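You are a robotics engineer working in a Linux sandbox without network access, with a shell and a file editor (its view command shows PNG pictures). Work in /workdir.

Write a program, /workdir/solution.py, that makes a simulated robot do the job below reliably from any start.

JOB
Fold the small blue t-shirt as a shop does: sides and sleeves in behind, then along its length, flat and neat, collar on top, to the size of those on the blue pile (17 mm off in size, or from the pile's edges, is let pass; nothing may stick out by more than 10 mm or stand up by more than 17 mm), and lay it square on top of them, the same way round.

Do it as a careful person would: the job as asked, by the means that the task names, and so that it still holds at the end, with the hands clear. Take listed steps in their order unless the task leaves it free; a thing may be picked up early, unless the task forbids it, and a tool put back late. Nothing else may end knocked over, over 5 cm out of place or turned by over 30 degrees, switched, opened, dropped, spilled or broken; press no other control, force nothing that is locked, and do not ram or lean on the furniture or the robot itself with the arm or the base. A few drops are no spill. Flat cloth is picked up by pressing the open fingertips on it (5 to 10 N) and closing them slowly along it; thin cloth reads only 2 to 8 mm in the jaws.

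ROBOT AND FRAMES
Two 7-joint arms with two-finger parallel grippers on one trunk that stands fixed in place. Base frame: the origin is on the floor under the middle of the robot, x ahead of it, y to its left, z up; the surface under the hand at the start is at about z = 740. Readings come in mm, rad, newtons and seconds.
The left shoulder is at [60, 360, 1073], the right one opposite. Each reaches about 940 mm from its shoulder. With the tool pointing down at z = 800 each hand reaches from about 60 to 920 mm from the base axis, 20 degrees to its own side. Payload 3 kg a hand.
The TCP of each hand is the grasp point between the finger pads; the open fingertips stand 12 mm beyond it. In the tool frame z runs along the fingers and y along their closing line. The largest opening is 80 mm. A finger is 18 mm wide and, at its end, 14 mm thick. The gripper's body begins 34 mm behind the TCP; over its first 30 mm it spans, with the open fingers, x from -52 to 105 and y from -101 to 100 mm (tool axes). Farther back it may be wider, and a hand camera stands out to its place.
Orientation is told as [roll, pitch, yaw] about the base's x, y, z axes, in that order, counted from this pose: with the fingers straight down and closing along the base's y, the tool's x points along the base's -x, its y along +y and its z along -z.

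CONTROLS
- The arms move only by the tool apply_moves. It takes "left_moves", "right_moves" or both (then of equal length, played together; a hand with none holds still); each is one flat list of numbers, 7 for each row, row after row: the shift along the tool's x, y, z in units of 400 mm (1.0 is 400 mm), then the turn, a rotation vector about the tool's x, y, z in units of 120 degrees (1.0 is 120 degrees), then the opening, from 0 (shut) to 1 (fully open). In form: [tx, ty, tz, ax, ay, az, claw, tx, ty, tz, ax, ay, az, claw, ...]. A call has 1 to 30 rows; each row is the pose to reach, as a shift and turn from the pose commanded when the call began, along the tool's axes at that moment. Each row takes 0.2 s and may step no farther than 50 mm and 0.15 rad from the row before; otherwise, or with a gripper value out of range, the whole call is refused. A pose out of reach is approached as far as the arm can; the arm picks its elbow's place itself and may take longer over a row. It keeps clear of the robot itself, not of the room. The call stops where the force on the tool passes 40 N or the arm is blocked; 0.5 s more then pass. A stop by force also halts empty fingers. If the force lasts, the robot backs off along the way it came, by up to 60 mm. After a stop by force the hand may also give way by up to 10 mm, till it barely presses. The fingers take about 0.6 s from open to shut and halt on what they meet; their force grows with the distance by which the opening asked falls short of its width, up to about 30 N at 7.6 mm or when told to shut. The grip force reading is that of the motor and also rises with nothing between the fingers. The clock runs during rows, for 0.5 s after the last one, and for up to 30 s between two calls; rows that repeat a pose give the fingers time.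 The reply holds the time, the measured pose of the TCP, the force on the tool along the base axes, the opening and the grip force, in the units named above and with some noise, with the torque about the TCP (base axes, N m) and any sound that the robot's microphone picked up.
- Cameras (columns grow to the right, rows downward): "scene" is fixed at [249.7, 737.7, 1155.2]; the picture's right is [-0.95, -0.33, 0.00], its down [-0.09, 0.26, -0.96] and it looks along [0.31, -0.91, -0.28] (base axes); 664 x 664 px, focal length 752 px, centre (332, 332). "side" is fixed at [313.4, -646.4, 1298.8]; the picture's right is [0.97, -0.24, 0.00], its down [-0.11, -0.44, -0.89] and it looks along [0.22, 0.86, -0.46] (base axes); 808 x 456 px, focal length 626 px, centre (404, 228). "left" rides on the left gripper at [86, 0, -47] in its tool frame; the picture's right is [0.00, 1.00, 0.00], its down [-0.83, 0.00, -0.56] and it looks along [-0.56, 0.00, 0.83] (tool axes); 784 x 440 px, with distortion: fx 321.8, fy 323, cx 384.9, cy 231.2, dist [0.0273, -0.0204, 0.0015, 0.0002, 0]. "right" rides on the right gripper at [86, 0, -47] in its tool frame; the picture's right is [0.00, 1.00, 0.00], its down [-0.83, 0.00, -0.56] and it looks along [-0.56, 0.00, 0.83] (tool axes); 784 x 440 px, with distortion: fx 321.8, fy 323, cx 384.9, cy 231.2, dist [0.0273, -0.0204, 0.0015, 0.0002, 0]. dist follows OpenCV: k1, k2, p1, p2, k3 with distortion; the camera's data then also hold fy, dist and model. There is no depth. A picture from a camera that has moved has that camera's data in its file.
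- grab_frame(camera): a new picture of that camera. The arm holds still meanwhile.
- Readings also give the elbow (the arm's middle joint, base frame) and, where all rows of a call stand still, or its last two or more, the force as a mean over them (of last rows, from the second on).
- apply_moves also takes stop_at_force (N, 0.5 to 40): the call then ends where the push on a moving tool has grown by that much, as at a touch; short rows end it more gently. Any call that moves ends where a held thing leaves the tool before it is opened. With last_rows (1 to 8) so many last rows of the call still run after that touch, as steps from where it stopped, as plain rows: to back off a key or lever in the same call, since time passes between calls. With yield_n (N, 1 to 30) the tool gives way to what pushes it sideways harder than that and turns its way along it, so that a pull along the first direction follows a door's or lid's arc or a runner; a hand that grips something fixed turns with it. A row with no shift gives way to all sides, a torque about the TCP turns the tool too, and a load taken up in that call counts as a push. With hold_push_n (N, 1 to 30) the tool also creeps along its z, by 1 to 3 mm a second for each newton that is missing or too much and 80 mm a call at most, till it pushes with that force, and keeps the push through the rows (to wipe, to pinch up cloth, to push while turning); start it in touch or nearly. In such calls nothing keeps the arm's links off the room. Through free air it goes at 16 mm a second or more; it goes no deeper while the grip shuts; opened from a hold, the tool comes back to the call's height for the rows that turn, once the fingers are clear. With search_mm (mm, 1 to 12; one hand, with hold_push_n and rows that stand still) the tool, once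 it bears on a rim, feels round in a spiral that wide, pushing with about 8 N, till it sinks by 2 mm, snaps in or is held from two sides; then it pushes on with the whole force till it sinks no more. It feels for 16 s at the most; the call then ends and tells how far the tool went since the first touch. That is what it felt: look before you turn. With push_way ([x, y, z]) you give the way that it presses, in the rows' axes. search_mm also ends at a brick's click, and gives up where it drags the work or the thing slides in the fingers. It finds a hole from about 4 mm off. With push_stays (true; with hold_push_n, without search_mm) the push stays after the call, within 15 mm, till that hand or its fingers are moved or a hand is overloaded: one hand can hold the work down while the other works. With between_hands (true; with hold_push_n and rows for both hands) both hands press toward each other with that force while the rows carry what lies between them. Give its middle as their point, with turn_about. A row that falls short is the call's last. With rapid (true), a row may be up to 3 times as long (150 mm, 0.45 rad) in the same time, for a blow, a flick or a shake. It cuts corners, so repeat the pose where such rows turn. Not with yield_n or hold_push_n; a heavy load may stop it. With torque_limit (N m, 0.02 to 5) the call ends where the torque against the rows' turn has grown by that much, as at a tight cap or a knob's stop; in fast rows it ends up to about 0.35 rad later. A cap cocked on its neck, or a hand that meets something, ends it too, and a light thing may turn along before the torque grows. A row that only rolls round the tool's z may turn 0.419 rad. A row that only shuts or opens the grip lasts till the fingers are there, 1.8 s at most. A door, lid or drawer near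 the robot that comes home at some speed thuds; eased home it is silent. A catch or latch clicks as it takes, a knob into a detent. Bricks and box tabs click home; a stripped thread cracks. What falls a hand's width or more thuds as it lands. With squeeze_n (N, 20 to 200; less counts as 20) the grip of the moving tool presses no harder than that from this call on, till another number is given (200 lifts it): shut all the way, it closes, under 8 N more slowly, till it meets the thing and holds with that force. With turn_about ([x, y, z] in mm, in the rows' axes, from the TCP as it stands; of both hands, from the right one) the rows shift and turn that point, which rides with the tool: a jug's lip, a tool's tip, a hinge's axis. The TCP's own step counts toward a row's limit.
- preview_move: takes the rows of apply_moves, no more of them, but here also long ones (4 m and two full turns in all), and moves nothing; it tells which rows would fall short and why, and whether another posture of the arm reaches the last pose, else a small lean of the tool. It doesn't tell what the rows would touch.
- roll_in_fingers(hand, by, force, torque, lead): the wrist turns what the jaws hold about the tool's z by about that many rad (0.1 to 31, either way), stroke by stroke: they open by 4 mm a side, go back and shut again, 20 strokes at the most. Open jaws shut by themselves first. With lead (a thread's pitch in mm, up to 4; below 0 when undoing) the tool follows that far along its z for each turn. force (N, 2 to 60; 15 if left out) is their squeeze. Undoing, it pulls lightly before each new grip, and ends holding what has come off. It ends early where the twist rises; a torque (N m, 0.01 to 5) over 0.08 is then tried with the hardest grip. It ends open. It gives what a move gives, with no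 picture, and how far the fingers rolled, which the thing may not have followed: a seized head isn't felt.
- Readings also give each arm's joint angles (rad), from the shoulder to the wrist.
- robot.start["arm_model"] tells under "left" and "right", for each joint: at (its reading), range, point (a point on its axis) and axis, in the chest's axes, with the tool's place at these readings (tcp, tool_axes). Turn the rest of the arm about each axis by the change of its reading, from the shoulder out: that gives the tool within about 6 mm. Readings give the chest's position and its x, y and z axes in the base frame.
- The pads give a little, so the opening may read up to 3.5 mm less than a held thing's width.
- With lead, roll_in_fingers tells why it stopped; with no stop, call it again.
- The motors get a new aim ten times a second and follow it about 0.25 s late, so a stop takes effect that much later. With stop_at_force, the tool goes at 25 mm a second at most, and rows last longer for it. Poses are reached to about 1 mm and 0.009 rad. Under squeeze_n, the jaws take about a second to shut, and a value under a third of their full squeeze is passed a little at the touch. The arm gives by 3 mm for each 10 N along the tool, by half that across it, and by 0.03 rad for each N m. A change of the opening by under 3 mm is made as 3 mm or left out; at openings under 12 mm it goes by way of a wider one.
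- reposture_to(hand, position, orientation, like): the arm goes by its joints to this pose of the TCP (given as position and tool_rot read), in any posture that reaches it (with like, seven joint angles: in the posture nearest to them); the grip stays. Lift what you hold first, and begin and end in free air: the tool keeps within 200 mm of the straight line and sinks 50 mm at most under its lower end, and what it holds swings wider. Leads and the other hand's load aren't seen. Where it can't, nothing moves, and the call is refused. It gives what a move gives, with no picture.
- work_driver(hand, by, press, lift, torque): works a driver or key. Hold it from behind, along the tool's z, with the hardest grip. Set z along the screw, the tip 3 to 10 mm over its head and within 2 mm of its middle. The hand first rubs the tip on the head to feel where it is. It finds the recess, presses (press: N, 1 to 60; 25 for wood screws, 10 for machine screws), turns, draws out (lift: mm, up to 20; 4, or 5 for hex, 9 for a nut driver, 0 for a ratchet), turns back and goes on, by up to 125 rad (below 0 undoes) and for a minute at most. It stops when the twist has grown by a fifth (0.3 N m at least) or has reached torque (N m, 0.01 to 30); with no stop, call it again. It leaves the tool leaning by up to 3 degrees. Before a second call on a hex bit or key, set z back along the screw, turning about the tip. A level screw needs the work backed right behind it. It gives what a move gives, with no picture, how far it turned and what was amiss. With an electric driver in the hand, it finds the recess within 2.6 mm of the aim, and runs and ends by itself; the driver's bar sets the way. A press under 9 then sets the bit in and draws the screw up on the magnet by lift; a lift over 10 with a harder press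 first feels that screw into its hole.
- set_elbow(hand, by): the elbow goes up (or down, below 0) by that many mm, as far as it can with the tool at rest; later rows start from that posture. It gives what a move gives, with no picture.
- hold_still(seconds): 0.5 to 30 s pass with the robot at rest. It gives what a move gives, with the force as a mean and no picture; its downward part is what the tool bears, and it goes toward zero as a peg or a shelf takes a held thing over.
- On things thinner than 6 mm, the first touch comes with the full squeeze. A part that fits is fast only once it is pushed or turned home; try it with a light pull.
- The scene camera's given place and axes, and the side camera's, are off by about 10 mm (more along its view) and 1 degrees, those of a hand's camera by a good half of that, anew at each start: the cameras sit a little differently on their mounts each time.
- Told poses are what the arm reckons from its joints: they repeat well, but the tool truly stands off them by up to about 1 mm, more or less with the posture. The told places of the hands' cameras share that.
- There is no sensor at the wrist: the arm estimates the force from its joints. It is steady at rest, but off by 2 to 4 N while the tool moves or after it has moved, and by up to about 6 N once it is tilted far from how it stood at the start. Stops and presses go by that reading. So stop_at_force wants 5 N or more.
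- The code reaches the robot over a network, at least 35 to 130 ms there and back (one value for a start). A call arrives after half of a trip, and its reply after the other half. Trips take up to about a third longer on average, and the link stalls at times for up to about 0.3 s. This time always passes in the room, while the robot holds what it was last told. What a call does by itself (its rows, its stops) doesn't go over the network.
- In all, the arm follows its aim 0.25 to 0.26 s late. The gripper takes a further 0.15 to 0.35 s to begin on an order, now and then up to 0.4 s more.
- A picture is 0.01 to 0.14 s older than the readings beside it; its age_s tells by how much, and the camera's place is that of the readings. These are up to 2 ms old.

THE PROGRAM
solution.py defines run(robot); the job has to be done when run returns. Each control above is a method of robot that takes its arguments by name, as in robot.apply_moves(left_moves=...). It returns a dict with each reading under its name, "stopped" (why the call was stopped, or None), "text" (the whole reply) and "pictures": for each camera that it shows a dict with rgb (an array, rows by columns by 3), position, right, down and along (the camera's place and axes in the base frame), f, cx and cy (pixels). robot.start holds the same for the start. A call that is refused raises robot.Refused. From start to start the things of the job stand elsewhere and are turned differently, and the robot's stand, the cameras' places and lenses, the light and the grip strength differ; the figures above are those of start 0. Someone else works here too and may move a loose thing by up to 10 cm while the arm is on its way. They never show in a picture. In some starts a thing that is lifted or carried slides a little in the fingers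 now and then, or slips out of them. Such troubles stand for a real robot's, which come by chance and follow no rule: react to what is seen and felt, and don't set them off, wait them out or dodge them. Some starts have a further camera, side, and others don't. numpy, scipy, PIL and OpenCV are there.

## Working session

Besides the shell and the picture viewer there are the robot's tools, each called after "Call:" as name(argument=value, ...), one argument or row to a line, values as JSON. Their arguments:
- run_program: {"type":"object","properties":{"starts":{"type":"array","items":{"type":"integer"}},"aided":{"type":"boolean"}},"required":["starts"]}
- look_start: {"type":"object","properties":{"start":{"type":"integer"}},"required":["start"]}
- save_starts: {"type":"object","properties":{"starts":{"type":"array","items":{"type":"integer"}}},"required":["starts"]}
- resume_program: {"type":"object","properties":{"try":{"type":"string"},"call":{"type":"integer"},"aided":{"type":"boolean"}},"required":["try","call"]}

Start 0 reads:
t: 0.0
left_position: [625.4, 279.3, 1027.9]
left_tool_rot: [0.0, -0.001, 0.0]
left_wrist_force: [0.0, 0.0, 0.0]
left_wrist_torque: [0.0, 0.0, 0.0]
left_gripper_width: 80.0
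left_gripper_force: 0.1
left_joint angles: [0.101, 0.112, 0.042, 2.042, -0.005, 0.988, 0.145]
left_elbow: [175.7, 345.1, 1378.0]
right_position: [615.3, -239.1, 1002.8]
right_tool_rot: [0.0, 0.0, 0.0]
right_wrist_force: [0.0, 0.0, 0.0]
right_wrist_torque: [0.0, 0.0, 0.0]
right_gripper_width: 80.0
right_gripper_force: 0.1
right_joint angles: [0.126, 0.134, 0.091, 2.082, -0.016, 0.925, 0.225]
right_elbow: [182.0, -337.1, 1375.0]
chest position: [0.2, -0.1, 1073.1]
chest axes: [[1.0, 0.0, 0.0], [0.0, 1.0, 0.0], [0.0, 0.0, 1.0]]
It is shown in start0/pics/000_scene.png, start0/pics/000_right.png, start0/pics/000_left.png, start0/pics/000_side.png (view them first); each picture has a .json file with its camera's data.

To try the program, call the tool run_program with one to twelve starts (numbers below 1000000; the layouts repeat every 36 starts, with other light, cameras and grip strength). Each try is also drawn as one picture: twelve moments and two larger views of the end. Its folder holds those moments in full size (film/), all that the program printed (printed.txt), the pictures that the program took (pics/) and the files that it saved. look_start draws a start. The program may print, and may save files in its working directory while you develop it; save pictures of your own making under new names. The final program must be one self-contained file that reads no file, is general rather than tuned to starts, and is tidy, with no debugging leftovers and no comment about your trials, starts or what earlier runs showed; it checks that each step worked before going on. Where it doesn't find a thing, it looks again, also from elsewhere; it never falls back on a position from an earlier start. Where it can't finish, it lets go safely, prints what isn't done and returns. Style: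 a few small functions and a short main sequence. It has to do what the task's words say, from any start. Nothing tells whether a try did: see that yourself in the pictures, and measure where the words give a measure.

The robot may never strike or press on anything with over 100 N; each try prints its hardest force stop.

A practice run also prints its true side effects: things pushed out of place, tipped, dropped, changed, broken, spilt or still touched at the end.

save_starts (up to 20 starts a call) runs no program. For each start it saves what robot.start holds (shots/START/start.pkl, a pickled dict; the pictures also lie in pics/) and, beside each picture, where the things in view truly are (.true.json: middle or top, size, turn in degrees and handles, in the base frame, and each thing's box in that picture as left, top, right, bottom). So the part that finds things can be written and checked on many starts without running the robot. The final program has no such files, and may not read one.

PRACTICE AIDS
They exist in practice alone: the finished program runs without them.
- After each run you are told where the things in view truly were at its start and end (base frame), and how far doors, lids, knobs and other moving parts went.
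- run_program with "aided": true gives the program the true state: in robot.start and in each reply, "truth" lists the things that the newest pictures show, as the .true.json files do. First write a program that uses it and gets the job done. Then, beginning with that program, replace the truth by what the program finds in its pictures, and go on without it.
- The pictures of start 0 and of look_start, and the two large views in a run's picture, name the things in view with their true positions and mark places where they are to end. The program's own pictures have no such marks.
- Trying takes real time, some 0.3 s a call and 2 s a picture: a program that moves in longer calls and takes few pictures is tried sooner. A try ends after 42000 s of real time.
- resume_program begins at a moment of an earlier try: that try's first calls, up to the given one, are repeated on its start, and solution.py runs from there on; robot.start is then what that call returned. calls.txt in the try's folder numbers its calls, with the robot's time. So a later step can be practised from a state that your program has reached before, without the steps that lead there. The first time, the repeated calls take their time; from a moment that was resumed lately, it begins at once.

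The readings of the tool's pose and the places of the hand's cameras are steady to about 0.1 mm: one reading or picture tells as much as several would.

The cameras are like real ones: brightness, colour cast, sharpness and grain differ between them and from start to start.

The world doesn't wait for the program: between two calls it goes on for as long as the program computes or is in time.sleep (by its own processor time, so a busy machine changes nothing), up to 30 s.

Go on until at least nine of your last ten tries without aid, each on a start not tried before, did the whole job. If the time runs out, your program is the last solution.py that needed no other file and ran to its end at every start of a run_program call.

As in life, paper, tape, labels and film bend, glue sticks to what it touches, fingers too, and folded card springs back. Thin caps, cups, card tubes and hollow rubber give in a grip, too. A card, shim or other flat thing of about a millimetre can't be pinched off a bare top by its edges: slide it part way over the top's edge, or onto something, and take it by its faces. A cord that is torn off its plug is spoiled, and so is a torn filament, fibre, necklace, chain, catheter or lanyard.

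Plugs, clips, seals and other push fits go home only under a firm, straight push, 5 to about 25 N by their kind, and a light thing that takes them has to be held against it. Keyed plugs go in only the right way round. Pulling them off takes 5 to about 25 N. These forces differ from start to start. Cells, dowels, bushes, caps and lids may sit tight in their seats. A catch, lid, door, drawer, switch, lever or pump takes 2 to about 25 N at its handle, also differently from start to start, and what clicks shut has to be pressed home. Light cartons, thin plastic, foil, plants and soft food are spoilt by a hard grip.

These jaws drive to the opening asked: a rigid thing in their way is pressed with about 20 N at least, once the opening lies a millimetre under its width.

```bash
cd /workdir; ls -laR . | head -50; for f in start0/pics/*.json; do echo $f; cat $f; echo; done; nproc; free -g; python3 -c "import cv2, scipy, numpy; print(cv2.__version__, scipy.__version__, numpy.__version__)"; pip list 2>/dev/null
```

```text
.:
total 16
drwxr-xr-x  4 agent agent 4096 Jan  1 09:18 .
drwxr-xr-x 22 root  root  4096 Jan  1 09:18 ..
drwxr-xr-x  2 agent agent 4096 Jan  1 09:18 pics
drwxr-xr-x  3 agent agent 4096 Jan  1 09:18 start0

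./pics:
total 8
drwxr-xr-x 2 agent agent 4096 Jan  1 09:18 .
drwxr-xr-x 4 agent agent 4096 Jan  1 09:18 ..

./start0:
total 12
drwxr-xr-x 3 agent agent 4096 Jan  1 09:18 .
drwxr-xr-x 4 agent agent 4096 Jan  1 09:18 ..
drwxr-xr-x 2 agent agent 4096 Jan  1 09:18 pics

./start0/pics:
total 1876
drwxr-xr-x 2 agent agent   4096 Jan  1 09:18 .
drwxr-xr-x 3 agent agent   4096 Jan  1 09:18 ..
-rw-r--r-- 1 agent agent    269 Jan  1  1970 000_left.json
-rw-r--r-- 1 agent agent 442493 Jan  1  1970 000_left.png
-rw-r--r-- 1 agent agent    274 Jan  1  1970 000_right.json
-rw-r--r-- 1 agent agent 426463 Jan  1  1970 000_right.png
-rw-r--r-- 1 agent agent    197 Jan  1  1970 000_scene.json
-rw-r--r-- 1 agent agent 542483 Jan  1  1970 000_scene.png
-rw-r--r-- 1 agent agent    197 Jan  1  1970 000_side.json
-rw-r--r-- 1 agent agent 472123 Jan  1  1970 000_side.png
start0/pics/000_left.json
{"position": [540.1, 278.4, 1077.0], "right": [-0.0004, 1.0, -0.0002], "down": [0.8275, 0.0005, 0.5614], "along": [0.5614, 0.0, -0.8275], "f": 321.8, "cx": 384.9, "cy": 231.2, "fy": 323.0, "dist": [0.0273, -0.0204, 0.0015, 0.0002, 0], "model": "radial", "age_s": 0.024}
start0/pics/000_right.json
{"position": [529.4, -237.8, 1049.6], "right": [-0.0002, 1.0, -0.0003], "down": [0.8278, 0.0003, 0.5609], "along": [0.5609, -0.0001, -0.8278], "f": 321.8, "cx": 384.9, "cy": 231.2, "fy": 323.0, "dist": [0.0273, -0.0204, 0.0015, 0.0002, 0], "model": "radial", "age_s": 0.023}
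start0/pics/000_scene.json
{"position": [249.7, 737.7, 1155.2], "right": [-0.9452, -0.3266, 0.0], "down": [-0.0907, 0.2626, -0.9606], "along": [0.3138, -0.9079, -0.2778], "f": 752.3, "cx": 332.0, "cy": 332.0, "age_s": 0.096}
start0/pics/000_side.json
{"position": [313.4, -646.4, 1298.8], "right": [0.9699, -0.2436, 0.0], "down": [-0.1114, -0.4435, -0.8893], "along": [0.2166, 0.8625, -0.4573], "f": 626.4, "cx": 404.0, "cy": 228.0, "age_s": 0.089}
2
               total        used        free      shared  buff/cache   available
Mem:               3           0           3           0           0           3
Swap:              0           0           0
4.12.0 1.16.1 2.3.5
```

View /workdir/start0/pics/000_scene.png

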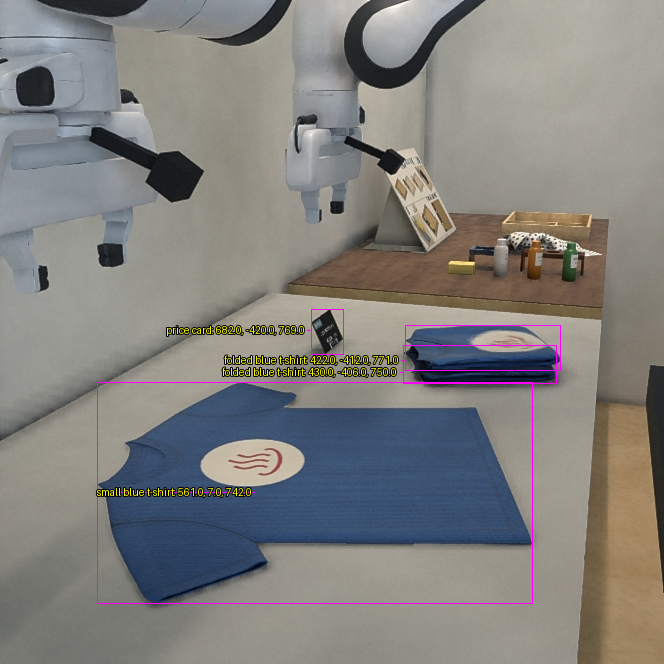

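View /workdir/start0/pics/000_side.png

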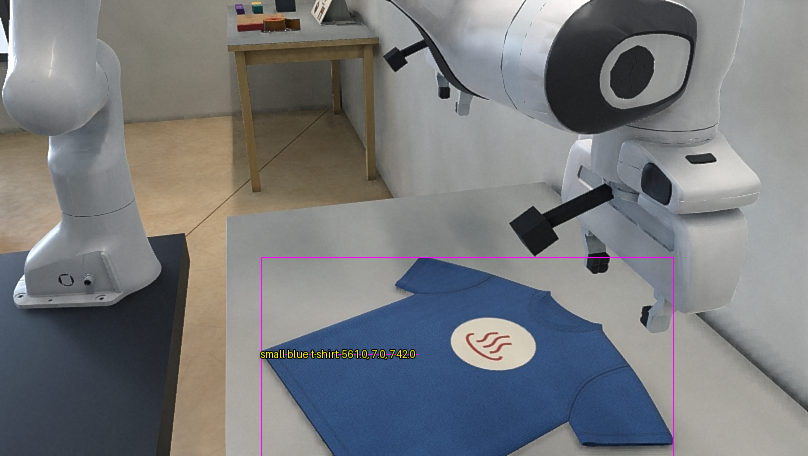

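View /workdir/start0/pics/000_left.png

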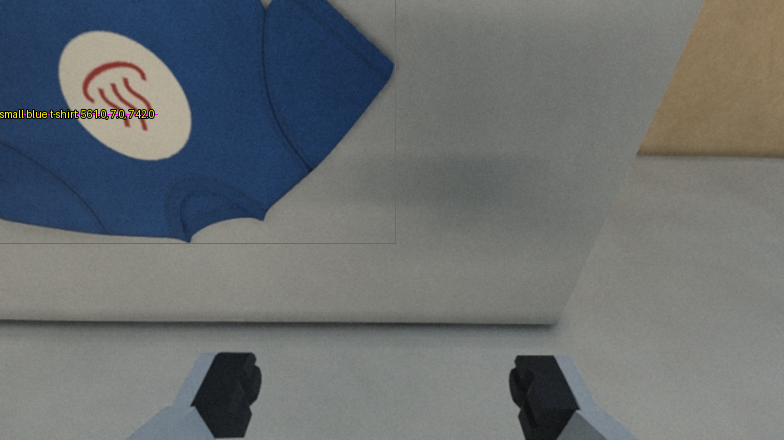

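View /workdir/start0/pics/000_right.png

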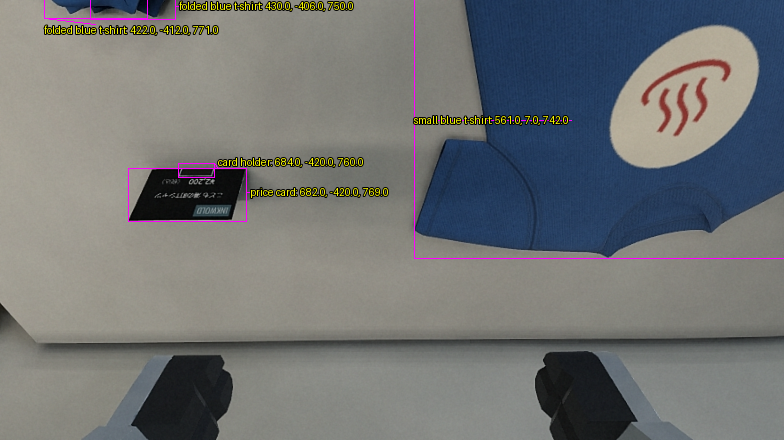

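Call:
save_starts(
  starts=[0,1,2,3,4,5,6,7,8,9,10,11,12,13,14,15,16,17,18,19],
)

```text
shots/0: start.pkl, pics/000_scene.true.json, pics/000_right.true.json, pics/000_left.true.json, pics/000_side.true.json
shots/1: start.pkl, pics/000_scene.true.json, pics/000_right.true.json, pics/000_left.true.json, pics/000_side.true.json
shots/2: start.pkl, pics/000_scene.true.json, pics/000_right.true.json, pics/000_left.true.json, pics/000_side.true.json
shots/3: start.pkl, pics/000_scene.true.json, pics/000_right.true.json, pics/000_left.true.json, pics/000_side.true.json
shots/4: start.pkl, pics/000_scene.true.json, pics/000_right.true.json, pics/000_left.true.json, pics/000_side.true.json
shots/5: start.pkl, pics/000_scene.true.json, pics/000_right.true.json, pics/000_left.true.json, pics/000_side.true.json
shots/6: start.pkl, pics/000_scene.true.json, pics/000_right.true.json, pics/000_left.true.json, pics/000_side.true.json
shots/7: start.pkl, pics/000_scene.true.json, pics/000_right.true.json, pics/000_left.true.json, pics/000_side.true.json
shots/8: start.pkl, pics/000_scene.true.json, pics/000_right.true.json, pics/000_left.true.json, pics/000_side.true.json
shots/9: start.pkl, pics/000_scene.true.json, pics/000_right.true.json, pics/000_left.true.json, pics/000_side.true.json
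shots/10: start.pkl, pics/000_scene.true.json, pics/000_right.true.json, pics/000_left.true.json, pics/000_side.true.json
shots/11: start.pkl, pics/000_scene.true.json, pics/000_right.true.json, pics/000_left.true.json, pics/000_side.true.json
shots/12: start.pkl, pics/000_scene.true.json, pics/000_right.true.json, pics/000_left.true.json, pics/000_side.true.json
shots/13: start.pkl, pics/000_scene.true.json, pics/000_right.true.json, pics/000_left.true.json, pics/000_side.true.json
shots/14: start.pkl, pics/000_scene.true.json, pics/000_right.true.json, pics/000_left.true.json, pics/000_side.true.json
shots/15: start.pkl, pics/000_scene.true.json, pics/000_right.true.json, pics/000_left.true.json, pics/000_side.true.json
shots/16: start.pkl, pics/000_scene.true.json, pics/000_right.true.json, pics/000_left.true.json, pics/000_side.true.json
shots/17: start.pkl, pics/000_scene.true.json, pics/000_right.true.json, pics/000_left.true.json, pics/000_side.true.json
shots/18: start.pkl, pics/000_scene.true.json, pics/000_right.true.json, pics/000_left.true.json, pics/000_side.true.json
shots/19: start.pkl, pics/000_scene.true.json, pics/000_right.true.json, pics/000_left.true.json, pics/000_side.true.json
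```

```bash
cd /workdir; ls shots/0 shots/0/pics; cat shots/0/pics/000_scene.true.json; echo; python3 -c "
import pickle
d=pickle.load(open('shots/0/start.pkl','rb'))
for k,v in d.items():
    if k!='pictures': print(k, v)
for k,v in d['pictures'].items():
    print(k, {a:(b if a!='rgb' else b.shape) for a,b in v.items()})
"
```

```text
shots/0:
pics
start.pkl

shots/0/pics:
000_left.json
000_left.png
000_left.true.json
000_right.json
000_right.png
000_right.true.json
000_scene.json
000_scene.png
000_scene.true.json
000_side.json
000_side.png
000_side.true.json
{"time_s": 0.0, "things": [{"name": "small blue t-shirt", "centre": [561.0, 7.0, 742.0], "corners": [[288.0, 90.0, 742.0], [395.0, -225.0, 742.0], [751.0, -195.0, 743.0], [588.0, 283.0, 743.0]], "top_z": 748.0, "own_corners": [[288.0, 90.0, 742.0], [395.0, -225.0, 742.0], [751.0, -195.0, 743.0], [588.0, 283.0, 743.0]], "lies_open": 1.0, "neck": [753.0, 72.0, 742.0], "box": [97, 382, 532, 603]}, {"name": "price card", "centre": [682.0, -420.0, 769.0], "size": [91.0, 59.0, 1.0], "yaw": -90.0, "tilt": 65, "foot_top_z": [742.0, 796.0], "box": [311, 309, 343, 354]}, {"name": "card holder", "centre": [684.0, -420.0, 760.0], "size": [32.0, 40.0, 41.0], "yaw": -90.0, "tilt": 0, "foot_top_z": [740.0, 781.0]}, {"name": "folded blue t-shirt", "centre": [422.0, -412.0, 771.0], "size": [189.0, 229.0, 21.0], "yaw": -66.0, "tilt": 0, "foot_top_z": [761.0, 782.0], "box": [405, 325, 560, 370]}, {"name": "folded blue t-shirt", "centre": [430.0, -406.0, 750.0], "size": [189.0, 229.0, 21.0], "yaw": -69.0, "tilt": 0, "foot_top_z": [738.0, 762.0], "box": [403, 345, 556, 383]}]}
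stopped None
text t: 0.0
left_position: [625.4, 279.3, 1027.9]
left_tool_rot: [0.0, -0.001, 0.0]
left_wrist_force: [0.0, 0.0, 0.0]
left_wrist_torque: [0.0, 0.0, 0.0]
left_gripper_width: 80.0
left_gripper_force: 0.1
left_joint angles: [0.101, 0.112, 0.042, 2.042, -0.005, 0.988, 0.145]
left_elbow: [175.7, 345.1, 1378.0]
right_position: [615.3, -239.1, 1002.8]
right_tool_rot: [0.0, 0.0, 0.0]
right_wrist_force: [0.0, 0.0, 0.0]
right_wrist_torque: [0.0, 0.0, 0.0]
right_gripper_width: 80.0
right_gripper_force: 0.1
right_joint angles: [0.126, 0.134, 0.091, 2.082, -0.016, 0.925, 0.225]
right_elbow: [182.0, -337.1, 1375.0]
chest position: [0.2, -0.1, 1073.1]
chest axes: [[1.0, 0.0, 0.0], [0.0, 1.0, 0.0], [0.0, 0.0, 1.0]]
t 0.0
left_position [625.4, 279.3, 1027.9]
left_tool_rot [0.0, -0.001, 0.0]
left_wrist_force [0.0, 0.0, 0.0]
left_wrist_torque [0.0, 0.0, 0.0]
left_gripper_width 80.0
left_gripper_force 0.1
left_joint angles [0.101, 0.112, 0.042, 2.042, -0.005, 0.988, 0.145]
left_elbow [175.7, 345.1, 1378.0]
right_position [615.3, -239.1, 1002.8]
right_tool_rot [0.0, 0.0, 0.0]
right_wrist_force [0.0, 0.0, 0.0]
right_wrist_torque [0.0, 0.0, 0.0]
right_gripper_width 80.0
right_gripper_force 0.1
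right_joint angles [0.126, 0.134, 0.091, 2.082, -0.016, 0.925, 0.225]
right_elbow [182.0, -337.1, 1375.0]
chest position [0.2, -0.1, 1073.1]
chest axes [[1.0, 0.0, 0.0], [0.0, 1.0, 0.0], [0.0, 0.0, 1.0]]
arm_model {'left': {'at': [0.10175, 0.1124, 0.04119, 2.04204, -0.00559, 0.98733, 0.14539], 'range': [[-2.86234, 2.86234], [-1.72788, 1.72788], [-2.86234, 2.86234], [0.10472, 3.03687], [-2.86234, 2.86234], [-0.57596, 3.12414], [-3.64774, 2.07694]], 'point': [[60.0, 360.0, 0.0], [60.0, 360.0, 0.0], [95.3, 356.4, 314.0], [176.4, 344.7, 304.8], [538.5, 292.0, 162.0], [538.5, 292.0, 162.0], [625.6, 279.3, 55.0]], 'axis': [[0.0, 0.0, -1.0], [0.1016, 0.9948, 0.0], [-0.1116, 0.0114, -0.9937], [0.1422, 0.9898, -0.0046], [-0.8257, 0.1212, 0.551], [0.1452, 0.9894, 0.0001], [0.0, -0.0001, 1.0]], 'slides': [False, False, False, False, False, False, False], 'tcp': [625.6, 279.3, -45.0], 'tool_axes': [[-1.0, 0.0003, 0.0], [0.0003, 1.0, 0.0001], [0.0, 0.0001, -1.0]]}, 'right': {'at': [0.12584, 0.13509, 0.09058, 2.082, -0.01518, 0.92537, 0.22515], 'range': [[-2.86234, 2.86234], [-1.72788, 1.72788], [-2.86234, 2.86234], [0.10472, 3.03687], [-2.86234, 2.86234], [-0.57596, 3.12414], [-3.64774, 2.07694]], 'point': [[60.0, -360.0, 0.0], [60.0, -360.0, 0.0], [102.2, -354.7, 313.1], [182.1, -337.0, 302.1], [529.7, -258.8, 136.8], [529.7, -258.8, 136.8], [615.4, -239.2, 29.8]], 'axis': [[0.0, 0.0, 1.0], [-0.1255, 0.9921, 0.0], [0.1337, 0.0169, 0.9909], [-0.214, 0.9768, 0.0122], [0.7785, 0.178, -0.6019], [-0.2229, 0.9748, 0.0001], [-0.0003, 0.0, -1.0]], 'slides': [False, False, False, False, False, False, False], 'tcp': [615.4, -239.2, -70.2], 'tool_axes': [[-1.0, 0.0003, 0.0003], [0.0003, 1.0, 0.0], [-0.0003, 0.0, -1.0]]}}
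scene {'position': array([ 249.7,  737.7, 1155.2]), 'right': array([-0.9452, -0.3266,  0.    ]), 'down': array([-0.0907,  0.2626, -0.9606]), 'along': array([ 0.3138, -0.9079, -0.2778]), 'f': 752.3, 'cx': 332.0, 'cy': 332.0, 'age_s': 0.096, 'rgb': (664, 664, 3)}
right {'position': array([ 529.4, -237.8, 1049.6]), 'right': array([-2.e-04,  1.e+00, -3.e-04]), 'down': array([8.278e-01, 3.000e-04, 5.609e-01]), 'along': array([ 5.609e-01, -1.000e-04, -8.278e-01]), 'f': 321.8, 'cx': 384.9, 'cy': 231.2, 'fy': 323.0, 'dist': array([ 0.0273, -0.0204,  0.0015,  0.0002,  0.    ]), 'model': 'radial', 'age_s': 0.023, 'rgb': (440, 784, 3)}
left {'position': array([ 540.1,  278.4, 1077. ]), 'right': array([-4.e-04,  1.e+00, -2.e-04]), 'down': array([8.275e-01, 5.000e-04, 5.614e-01]), 'along': array([ 0.5614,  0.    , -0.8275]), 'f': 321.8, 'cx': 384.9, 'cy': 231.2, 'fy': 323.0, 'dist': array([ 0.0273, -0.0204,  0.0015,  0.0002,  0.    ]), 'model': 'radial', 'age_s': 0.024, 'rgb': (440, 784, 3)}
side {'position': array([ 313.4, -646.4, 1298.8]), 'right': array([ 0.9699, -0.2436,  0.    ]), 'down': array([-0.1114, -0.4435, -0.8893]), 'along': array([ 0.2166,  0.8625, -0.4573]), 'f': 626.4, 'cx': 404.0, 'cy': 228.0, 'age_s': 0.089, 'rgb': (456, 808, 3)}
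```

```bash
cd /workdir; mkdir -p dev; cat > dev/mont.py <<'E'
import cv2, numpy as np, sys, json, glob
def mont(files, cols, w, out, labels=None):
    ims=[]
    for i,f in enumerate(files):
        im=cv2.imread(f) if isinstance(f,str) else f
        if im is None: im=np.zeros((100,100,3),np.uint8)
        im=cv2.resize(im,(w,int(im.shape[0]*w/im.shape[1])),interpolation=cv2.INTER_AREA)
        cv2.putText(im,str(labels[i] if labels else i),(4,16),0,0.55,(0,255,255),2)
        ims.append(im)
    h=max(i.shape[0] for i in ims)
    ims=[np.pad(i,((0,h-i.shape[0]),(0,0),(0,0))) for i in ims]
    while len(ims)%cols: ims.append(np.zeros_like(ims[0]))
    cv2.imwrite(out,np.vstack([np.hstack(ims[i:i+cols]) for i in range(0,len(ims),cols)]))
E
cd dev; python3 -c "
from mont import *
mont([f'../shots/{i}/pics/000_scene.png' for i in range(20)],5,380,'m_scene.png')
import os
for i in range(20):
    seen={}
    for f in glob.glob(f'../shots/{i}/pics/*.true.json'):
        for t in json.load(open(f))['things']:
            seen[(t['name'],tuple(t['centre']))]=t
    print(i, 'side' if os.path.exists(f'../shots/{i}/pics/000_side.png') else '')
    for t in seen.values():
        t=dict(t); t.pop('box',None); t.pop('own_corners',None)
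        print('   ',*[str(v).replace('.0','') for v in t.values()])
"
```

```text
0 side
    small blue t-shirt [561, 7, 742] [[288, 90, 742], [395, -225, 742], [751, -195, 743], [588, 283, 743]] 748 1 [753, 72, 742]
    price card [682, -420, 769] [91, 59, 1] -90 65 [742, 796]
    card holder [684, -420, 760] [32, 40, 41] -90 0 [740, 781]
    folded blue t-shirt [422, -412, 771] [189, 229, 21] -66 0 [761, 782]
    folded blue t-shirt [430, -406, 750] [189, 229, 21] -69 0 [738, 762]
1 side
    small blue t-shirt [524, 143, 742] [[287, -16, 742], [630, -113, 743], [647, 391, 743], [298, 317, 742]] 748 1 [727, 136, 742]
    price card [682, -320, 769] [91, 59, 1] -90 65 [742, 796]
    card holder [684, -320, 760] [32, 40, 41] -90 0 [740, 781]
    folded blue t-shirt [473, -349, 771] [189, 229, 21] -120 0 [761, 782]
    folded blue t-shirt [482, -346, 750] [189, 229, 21] -122 0 [738, 762]
2 side
    small blue t-shirt [537, -17, 742] [[302, 144, 742], [310, -189, 742], [658, -266, 743], [646, 238, 743]] 748 1 [740, -12, 742]
    folded blue t-shirt [478, -381, 771] [189, 229, 21] -70 0 [761, 782]
    folded blue t-shirt [487, -371, 750] [189, 229, 21] -73 0 [738, 762]
    price card [682, -420, 769] [91, 59, 1] -90 65 [742, 796]
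    card holder [684, -420, 760] [32, 40, 41] -90 0 [740, 781]
3 side
    small blue t-shirt [521, 35, 742] [[293, 206, 742], [286, -127, 742], [631, -220, 743], [641, 285, 743]] 748 1 [724, 31, 742]
    folded blue t-shirt [412, -348, 771] [189, 229, 21] -110 0 [761, 782]
    folded blue t-shirt [421, -345, 750] [189, 229, 21] -112 0 [738, 762]
    price card [682, -370, 769] [91, 59, 1] -90 65 [742, 796]
    card holder [684, -370, 760] [32, 40, 41] -90 0 [740, 781]
4 side
    small blue t-shirt [560, 6, 742] [[312, 146, 742], [348, -185, 742], [702, -233, 743], [645, 268, 743]] 750 1 [762, 28, 742]
    price card [682, -420, 769] [91, 59, 1] -90 65 [742, 796]
    folded blue t-shirt [496, -422, 771] [189, 229, 21] -82 0 [761, 782]
    card holder [684, -420, 760] [32, 40, 41] -90 0 [740, 781]
    folded blue t-shirt [508, -411, 750] [189, 229, 21] -85 0 [738, 762]
5 side
    small blue t-shirt [540, 3, 742] [[292, 143, 742], [328, -188, 742], [681, -235, 743], [627, 266, 743]] 749 1 [742, 25, 742]
    folded blue t-shirt [454, -376, 771] [189, 229, 21] -81 0 [761, 782]
    price card [682, -420, 769] [91, 59, 1] -90 65 [742, 796]
    folded blue t-shirt [465, -364, 750] [189, 229, 21] -83 0 [738, 762]
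    card holder [684, -420, 760] [32, 40, 41] -90 0 [740, 781]
6 side
    small blue t-shirt [515, -31, 742] [[276, 125, 742], [291, -207, 742], [641, -277, 743], [618, 227, 743]] 749 1 [718, -21, 742]
    price card [682, -420, 769] [91, 59, 1] -90 65 [742, 796]
    card holder [684, -420, 760] [32, 40, 41] -90 0 [740, 781]
7 side
    small blue t-shirt [539, 54, 742] [[285, 184, 742], [335, -145, 742], [690, -178, 743], [615, 321, 743]] 748 1 [740, 85, 742]
    price card [682, -420, 769] [91, 59, 1] -90 65 [742, 796]
    card holder [684, -420, 760] [32, 40, 41] -90 0 [740, 781]
    folded blue t-shirt [390, -429, 771] [189, 229, 21] -93 0 [761, 782]
    folded blue t-shirt [400, -429, 750] [189, 229, 21] -96 0 [738, 762]
8 side
    small blue t-shirt [525, 53, 742] [[292, 218, 742], [295, -115, 742], [642, -198, 743], [638, 307, 743]] 748 1 [728, 55, 742]
    price card [682, -420, 769] [91, 59, 1] -90 65 [742, 796]
    card holder [684, -420, 760] [32, 40, 41] -90 0 [740, 781]
    folded blue t-shirt [472, -475, 771] [189, 229, 21] -75 0 [761, 782]
    folded blue t-shirt [482, -463, 750] [189, 229, 21] -77 0 [738, 762]
9 side
    small blue t-shirt [593, -65, 742] [[338, 62, 742], [391, -266, 742], [745, -294, 742], [666, 202, 742]] 750 1 [793, -33, 742]
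    folded blue t-shirt [494, -484, 771] [189, 229, 21] -80 0 [761, 782]
    folded blue t-shirt [505, -473, 750] [189, 229, 21] -83 0 [738, 762]
    price card [732, -470, 769] [91, 59, 1] -90 65 [742, 796]
    card holder [734, -470, 760] [32, 40, 41] -90 0 [740, 781]
10 side
    small blue t-shirt [538, 20, 742] [[267, 111, 742], [366, -208, 742], [722, -187, 743], [573, 295, 743]] 748 1 [732, 80, 742]
    price card [682, -420, 769] [91, 59, 1] -90 65 [742, 796]
    folded blue t-shirt [407, -341, 771] [189, 229, 21] -87 0 [761, 782]
    folded blue t-shirt [418, -335, 750] [189, 229, 21] -90 0 [738, 762]
    card holder [684, -420, 760] [32, 40, 41] -90 0 [740, 781]
11 side
    small blue t-shirt [546, 100, 742] [[283, 211, 742], [357, -114, 742], [714, -120, 743], [601, 372, 743]] 748 1 [744, 146, 742]
    folded blue t-shirt [427, -350, 771] [189, 229, 21] -92 0 [761, 782]
    folded blue t-shirt [437, -350, 750] [189, 229, 21] -95 0 [738, 762]
12 side
    small blue t-shirt [519, 111, 742] [[264, 239, 742], [317, -90, 742], [672, -120, 742], [592, 378, 743]] 750 1 [719, 143, 742]
    price card [682, -320, 769] [91, 59, 1] -90 65 [742, 796]
    card holder [684, -320, 760] [32, 40, 41] -90 0 [740, 781]
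    folded blue t-shirt [473, -371, 771] [189, 229, 21] -99 0 [761, 782]
    folded blue t-shirt [483, -373, 750] [189, 229, 21] -102 0 [738, 762]
13 side
    small blue t-shirt [550, 53, 742] [[278, 140, 742], [381, -177, 742], [736, -152, 743], [581, 328, 743]] 749 1 [743, 115, 742]
    price card [682, -420, 769] [91, 59, 1] -90 65 [742, 796]
    card holder [684, -420, 760] [32, 40, 41] -90 0 [740, 781]
    folded blue t-shirt [385, -404, 771] [189, 229, 21] -91 0 [761, 782]
    folded blue t-shirt [395, -402, 750] [189, 229, 21] -94 0 [738, 762]
14 side
    small blue t-shirt [577, -82, 742] [[338, 72, 742], [354, -260, 742], [704, -329, 743], [679, 175, 743]] 748 1 [780, -72, 742]
    folded blue t-shirt [497, -461, 771] [189, 229, 21] -107 0 [761, 782]
    folded blue t-shirt [507, -460, 750] [189, 229, 21] -109 0 [738, 762]
    price card [732, -470, 769] [91, 59, 1] -90 65 [742, 796]
    card holder [734, -470, 760] [32, 40, 41] -90 0 [740, 781]
15 side
    small blue t-shirt [511, -26, 742] [[258, 105, 742], [306, -225, 742], [661, -259, 743], [587, 240, 743]] 748 1 [712, 4, 742]
    folded blue t-shirt [483, -387, 771] [189, 229, 21] -94 0 [761, 782]
    folded blue t-shirt [493, -388, 750] [189, 229, 21] -97 0 [738, 762]
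    price card [682, -420, 769] [91, 59, 1] -90 65 [742, 796]
    card holder [684, -420, 760] [32, 40, 41] -90 0 [740, 781]
16 side
    small blue t-shirt [490, -21, 742] [[243, 121, 742], [277, -211, 742], [630, -260, 743], [578, 241, 742]] 749 1 [692, 0, 742]
    folded blue t-shirt [491, -398, 771] [189, 229, 21] -61 0 [761, 782]
    folded blue t-shirt [497, -393, 750] [189, 229, 21] -64 0 [738, 762]
    price card [682, -420, 769] [91, 59, 1] -90 65 [742, 796]
    card holder [684, -420, 760] [32, 40, 41] -90 0 [740, 781]
17 side
    small blue t-shirt [537, 48, 742] [[275, 160, 742], [347, -165, 742], [703, -174, 743], [595, 319, 743]] 748 1 [735, 91, 742]
    price card [682, -420, 769] [91, 59, 1] -90 65 [742, 796]
    card holder [684, -420, 760] [32, 40, 41] -90 0 [740, 781]
    folded blue t-shirt [424, -377, 771] [189, 229, 21] -68 0 [761, 782]
    folded blue t-shirt [432, -370, 750] [189, 229, 21] -71 0 [738, 762]
18 side
    small blue t-shirt [556, 42, 742] [[300, 167, 742], [356, -161, 742], [712, -187, 743], [627, 310, 743]] 748 1 [756, 77, 742]
    price card [682, -370, 769] [91, 59, 1] -90 65 [742, 796]
    folded blue t-shirt [458, -326, 771] [189, 229, 21] -105 0 [761, 782]
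    card holder [684, -370, 760] [32, 40, 41] -90 0 [740, 781]
    folded blue t-shirt [468, -326, 750] [189, 229, 21] -108 0 [738, 762]
19 side
    small blue t-shirt [555, -31, 742] [[313, 119, 742], [335, -213, 742], [686, -275, 743], [653, 228, 743]] 748 1 [758, -18, 742]
    price card [682, -420, 769] [91, 59, 1] -90 65 [742, 796]
    card holder [684, -420, 760] [32, 40, 41] -90 0 [740, 781]
    folded blue t-shirt [424, -451, 771] [189, 229, 21] -114 0 [761, 782]
    folded blue t-shirt [433, -446, 750] [189, 229, 21] -116 0 [738, 762]
```

View /workdir/dev/m_scene.png

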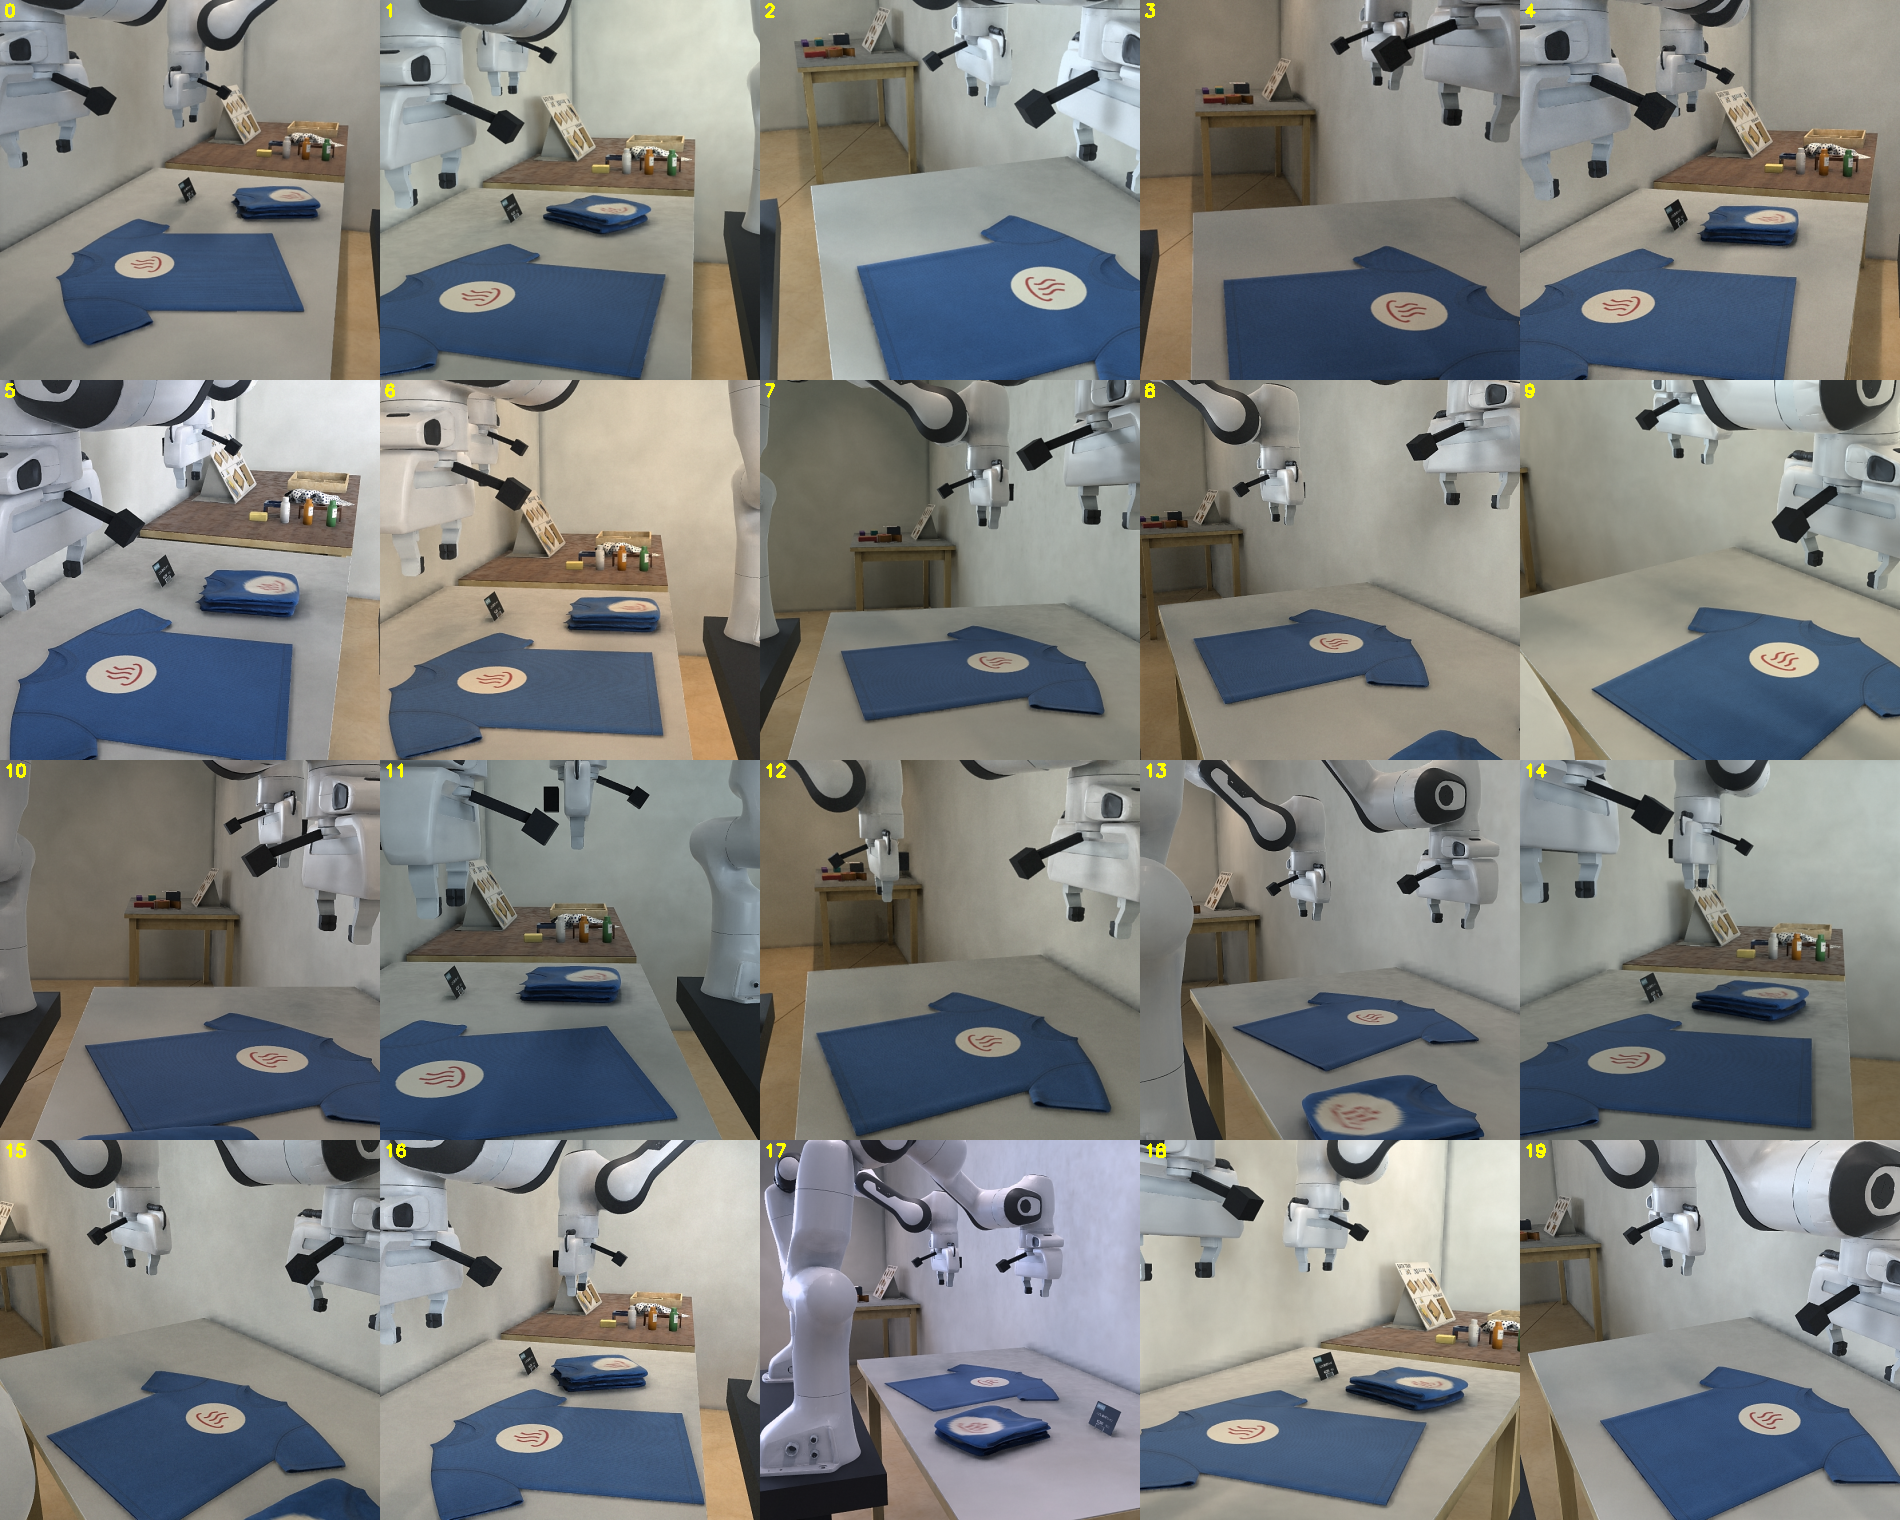

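```bash
cd /workdir; cat > dev/lib.py <<'E'
import time
import numpy as np, cv2
from scipy.spatial.transform import Rotation as Rot, Slerp

DOWN = np.diag([-1.0, 1.0, -1.0])
HANDS = ("left", "right")

def tool_axes(roll=0.0, pitch=0.0, yaw=0.0):
    return Rot.from_euler("xyz", [roll, pitch, yaw]).as_matrix() @ DOWN

def ori(yaw=0.0, pitch=0.0, roll=0.0):
    return tool_axes(*np.radians([roll, pitch, yaw]))

class Arms:
    def __init__(self, robot):
        self.robot = robot
        self.last = robot.start
        self.claw = {h: min(1.0, self.last[h + "_gripper_width"] / 80) if self.last[h + "_gripper_width"] > 15 else 0.0 for h in HANDS}
    def pos(self, h): return np.array(self.last[h + "_position"], float)
    def rot(self, h): return tool_axes(*self.last[h + "_tool_rot"])
    def width(self, h): return self.last[h + "_gripper_width"]
    def force(self, h): return np.array(self.last[h + "_wrist_force"], float)
    def show(self, tag=""):
        print(tag, "t=%.1f" % self.last["t"], *["%s p=%s r=%s f=%s w=%.1f" % (h[0], self.pos(h), np.degrees(self.last[h + "_tool_rot"]).round(0), self.force(h), self.width(h)) for h in HANDS], self.last["stopped"], flush=True)
    def rows(self, h, poses):
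        p0, r0 = self.pos(h), self.rot(h)
        out = []
        for p, r, c in poses:
            out += list(r0.T @ (p - p0) / 400) + list(Rot.from_matrix(r0.T @ r).as_rotvec() / np.radians(120)) + [c]
        return [float(v) for v in out]
    def play(self, paths, **kw):
        n = len(next(iter(paths.values())))
        for i in range(0, n, 30):
            args = {h + "_moves": self.rows(h, p[i:i + 30]) for h, p in paths.items()}
            self.last = self.robot.apply_moves(**args, **kw)
            for h, p in paths.items(): self.claw[h] = p[i:i + 30][-1][2]
            if self.last["stopped"]:
                print("STOP", self.last["stopped"])
                break
        return self.last
    def move(self, goals, step=40.0, turn=0.13, claw_step=1.0, hold=0, **kw):
        """goals: hand -> list of (p, R or None, claw or None) way points"""
        goals = {h: (g if isinstance(g, list) else [g]) for h, g in goals.items()}
        cur = {h: (self.pos(h), self.rot(h), self.claw[h]) for h in goals}
        paths = {h: [] for h in goals}
        for k in range(len(next(iter(goals.values())))):
            nxt = {h: tuple(c if v is None else v for v, c in zip(g[k], cur[h])) for h, g in goals.items()}
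            n = 1
            for h in goals:
                (p0, r0, c0), (p1, r1, c1) = cur[h], nxt[h]
                n = max(n, np.linalg.norm(np.asarray(p1) - p0) / step, Rot.from_matrix(r0.T @ r1).magnitude() / turn, abs(c1 - c0) / claw_step)
            n = int(np.ceil(n - 1e-6))
            for h in goals:
                (p0, r0, c0), (p1, r1, c1) = cur[h], nxt[h]
                p1 = np.asarray(p1, float)
                v = Rot.from_matrix(r0.T @ r1).as_rotvec()
                for i in range(1, n + 1):
                    s = i / n
                    paths[h].append((p0 + s * (p1 - p0), r0 @ Rot.from_rotvec(s * v).as_matrix(), c0 + s * (c1 - c0)))
                cur[h] = (p1, r1, c1)
        for h in paths: paths[h] += [paths[h][-1]] * hold
        return self.play(paths, **kw)
    def grab(self, cam):
        r = self.robot.grab_frame(camera=cam)
        return r["pictures"][cam]
E
cat > dev/mk.sh <<'E'
#!/bin/bash
cd /workdir; cat dev/lib.py "$@" > solution.py; python3 -c "import solution"
E
chmod +x dev/mk.sh
cat > dev/e1.py <<'E'

def run(robot):
    t0=time.time()
    a = Arms(robot)
    print(robot.start.get("truth"))
    a.move({"left": ([480, 130, 1080], ori(0, 34), 1.0), "right": ([400, -410, 1000], ori(0, 34), 1.0)})
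    a.show(); print(time.time()-t0, a.last.keys(), a.last["pictures"].keys())
    print(a.last["text"])
    a.grab("left"); a.grab("right"); print(time.time()-t0)
    a.move({"right": ([430, -410, 880], ori(0, 0), 1.0)}); a.grab("right")
    # fold line points
    ax=np.array([np.cos(np.radians(18.7)), np.sin(np.radians(18.7))]); lat=np.array([-ax[1],ax[0]])
    hem=np.array([341.5,-67.5])
    pl=hem+ax*410+lat*95; pr=hem+ax*25+lat*95
    a.move({"left": ([*pl, 800], ori(18.7), 0.6), "right": ([*pr, 800], ori(18.7), 0.6)}); a.show(); print(time.time()-t0)
    a.move({"left": ([*pl, 765], None, None), "right": ([*pr, 765], None, None)}); a.show()
    a.grab("left"); a.grab("right")
    a.move({"left": ([*pl, 765], None, None), "right": ([*pr, 765], None, None)}, hold=6, hold_push_n=7); a.show(); print(time.time()-t0)
    print(a.last["text"])
    a.move({h: (a.pos(h), None, 0.0) for h in HANDS}, claw_step=0.06, hold=3, hold_push_n=7); a.show(); print(time.time()-t0)
    a.grab("left"); a.grab("right"); a.grab("scene")
    a.move({h: (a.pos(h)+[0,0,80], None, 0.0) for h in HANDS}, step=20); a.show(); print(time.time()-t0)
    a.grab("left"); a.grab("right"); a.grab("scene")
    a.move({h: (a.pos(h)+[*(-lat*50),100], None, 0.0) for h in HANDS}, step=20); a.show(); print(time.time()-t0)
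    a.grab("left"); a.grab("right"); a.grab("scene"); a.grab("side")
    a.move({h: (a.pos(h)+[*(lat*170),-175], None, 0.0) for h in HANDS}, step=20); a.show(); print(time.time()-t0)
    a.grab("left"); a.grab("right"); a.grab("scene"); a.grab("side")
    a.move({h: (a.pos(h), None, 0.4) for h in HANDS}, hold=3); a.show()
    a.move({h: (a.pos(h)+[*(lat*30),60], None, 0.4) for h in HANDS}, step=20); a.show(); print(time.time()-t0)
    a.move({"left": ([480, 200, 1080], ori(0, 34), 1.0), "right": ([400, -210, 1000], ori(0, 34), 1.0)})
    a.grab("left"); a.grab("right"); a.grab("scene"); a.grab("side")
    print(time.time()-t0)
E
dev/mk.sh dev/e1.py
```

```text
(no output)
```

Call:
run_program(
  starts=[0],
  aided=true,
)

```text
start 0: the program ran to its end; ended at 31 s after 35 calls; force stops 0; side effects: none; picture: runs/002_start0/film.png
truly, at the start (base frame, mm): small blue t-shirt middle [561.0, 7.0, 742.0], its own corners (two of the hem, then the upper outer ends) [[288.0, 90.0, 742.0], [395.0, -225.0, 742.0], [751.0, -195.0, 743.0], [588.0, 283.0, 743.0]], the middle of its top edge [753.0, 72.0, 742.0], 100% lying open; price card middle [682.0, -420.0, 769.0], turned -90.0 degrees; card holder middle [684.0, -420.0, 760.0], turned -90.0 degrees; folded blue t-shirt middle [422.0, -412.0, 771.0], turned -66.0 degrees; folded blue t-shirt middle [430.0, -406.0, 750.0], turned -69.0 degrees
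truly, at the end (base frame, mm): small blue t-shirt middle [526.0, 111.0, 744.0], its own corners (two of the hem, then the upper outer ends) [[290.0, 91.0, 742.0], [350.0, -91.0, 742.0], [706.0, -61.0, 742.0], [615.0, 151.0, 741.0]], the middle of its top edge [706.0, 202.0, 744.0], 79% lying open; folded blue t-shirt middle [422.0, -412.0, 771.0], turned -66.0 degrees; folded blue t-shirt middle [430.0, -406.0, 750.0], turned -69.0 degrees; price card middle [682.0, -420.0, 769.0], turned -90.0 degrees
91]
chest position: [0.4, 0.2, 1073.1]
chest axes: [[1.0, -0.0002, -0.0003], [0.0002, 1.0, -0.0003], [0.0003, 0.0003, 1.0]]
1.9881086349487305
 t=6.9 l p=[698.9 153.4 800. ] r=[ 0.  0. 18.] f=[-0.5  2.   0.2] w=47.8 r p=[335.6  31.  800.3] r=[ 0.  0. 19.] f=[-0.3  0.   0.5] w=48.1 None
4.518822193145752
 t=7.8 l p=[699.8 153.2 764.3] r=[ 0.  0. 18.] f=[0.6 1.7 1.6] w=47.8 r p=[335.3  30.6 764.7] r=[-0.  0. 19.] f=[-0.1 -0.3 -0.1] w=48.1 None
 t=9.8 l p=[698.8 154.1 754.9] r=[ 0.  0. 18.] f=[-1.   3.   2.2] w=47.8 r p=[334.5  30.7 754.5] r=[ 0. -0. 19.] f=[-0.7 -1.4  9. ] w=48.1 None
14.462274312973022
t: 9.8
left_position: [698.8, 154.1, 754.9]
left_tool_rot: [0.0, 0.002, 0.321]
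left_wrist_force: [-1.0, 3.0, 2.2]
left_mean force: [-0.59, 2.93, 1.59]
left_wrist_torque: [-0.25, -0.02, -0.06]
left_gripper_width: 47.8
left_gripper_force: 0.1
left_joint angles: [0.298, 0.838, 0.014, 1.672, -0.016, 0.634, 0.642]
left_elbow: [337.2, 274.2, 1223.0]
right_position: [334.5, 30.7, 754.5]
right_tool_rot: [0.0, -0.002, 0.323]
right_wrist_force: [-0.7, -1.4, 9.0]
right_mean force: [-0.38, -0.61, 4.33]
right_wrist_torque: [-0.08, 0.14, 0.07]
right_gripper_width: 48.1
right_gripper_force: 0.0
right_joint angles: [0.696, 0.496, 0.199, 2.41, -0.377, 0.26, 0.913]
right_elbow: [219.1, -206.0, 1313.0]
left joints allow a turn about the tool's z of: [4.887, -1.92]
right joints allow a turn about the tool's z of: [2.269, -5.061]
chest position: [0.1, -0.1, 1073.1]
chest axes: [[1.0, 0.0, 0.0002], [0.0, 1.0, 0.0], [-0.0002, 0.0, 1.0]]
 t=18.2 l p=[699.5 153.9 753.7] r=[-0. -0. 18.] f=[-3.1  2.2  6.7] w=4.3 r p=[334.7  30.8 754.6] r=[-0. -0. 19.] f=[-1.1 -1.5  8.2] w=4.6 None
71.97350597381592
 t=19.7 l p=[699.  153.6 829.3] r=[-0. -0. 18.] f=[-0.9  2.2  1. ] w=4.3 r p=[334.3  30.  832.1] r=[-0. -0. 19.] f=[0.4 0.7 0.4] w=4.9 None
84.13048553466797
 t=21.6 l p=[716.  105.5 929. ] r=[-0. -0. 18.] f=[-2.1  0.8  2.5] w=4.3 r p=[351.  -17.7 931.3] r=[-0. -0. 19.] f=[ 0.  -0.5  0.4] w=4.9 None
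96.48675394058228
 t=24.9 l p=[660.5 267.5 755.6] r=[-0. -0. 18.] f=[0.7 0.  3.3] w=4.3 r p=[296.2 143.7 757.7] r=[ 0.  0. 19.] f=[-0.7 -0.8  1.5] w=4.9 None
117.52382588386536
 t=27.0 l p=[660.3 268.1 755.4] r=[-0.  0. 18.] f=[0.  1.6 2.8] w=32.2 r p=[296.1 143.7 757.3] r=[ 0. -0. 19.] f=[-0.8 -0.3  1.3] w=31.9 None
 t=28.3 l p=[650.8 296.  814.2] r=[-0.  0. 18.] f=[ 0.3  1.9 -0.3] w=32.5 r p=[286.7 172.4 817.2] r=[ 0. -0. 19.] f=[-0.5  0.4 -1. ] w=31.9 None
137.31003260612488
140.5394790172577
```

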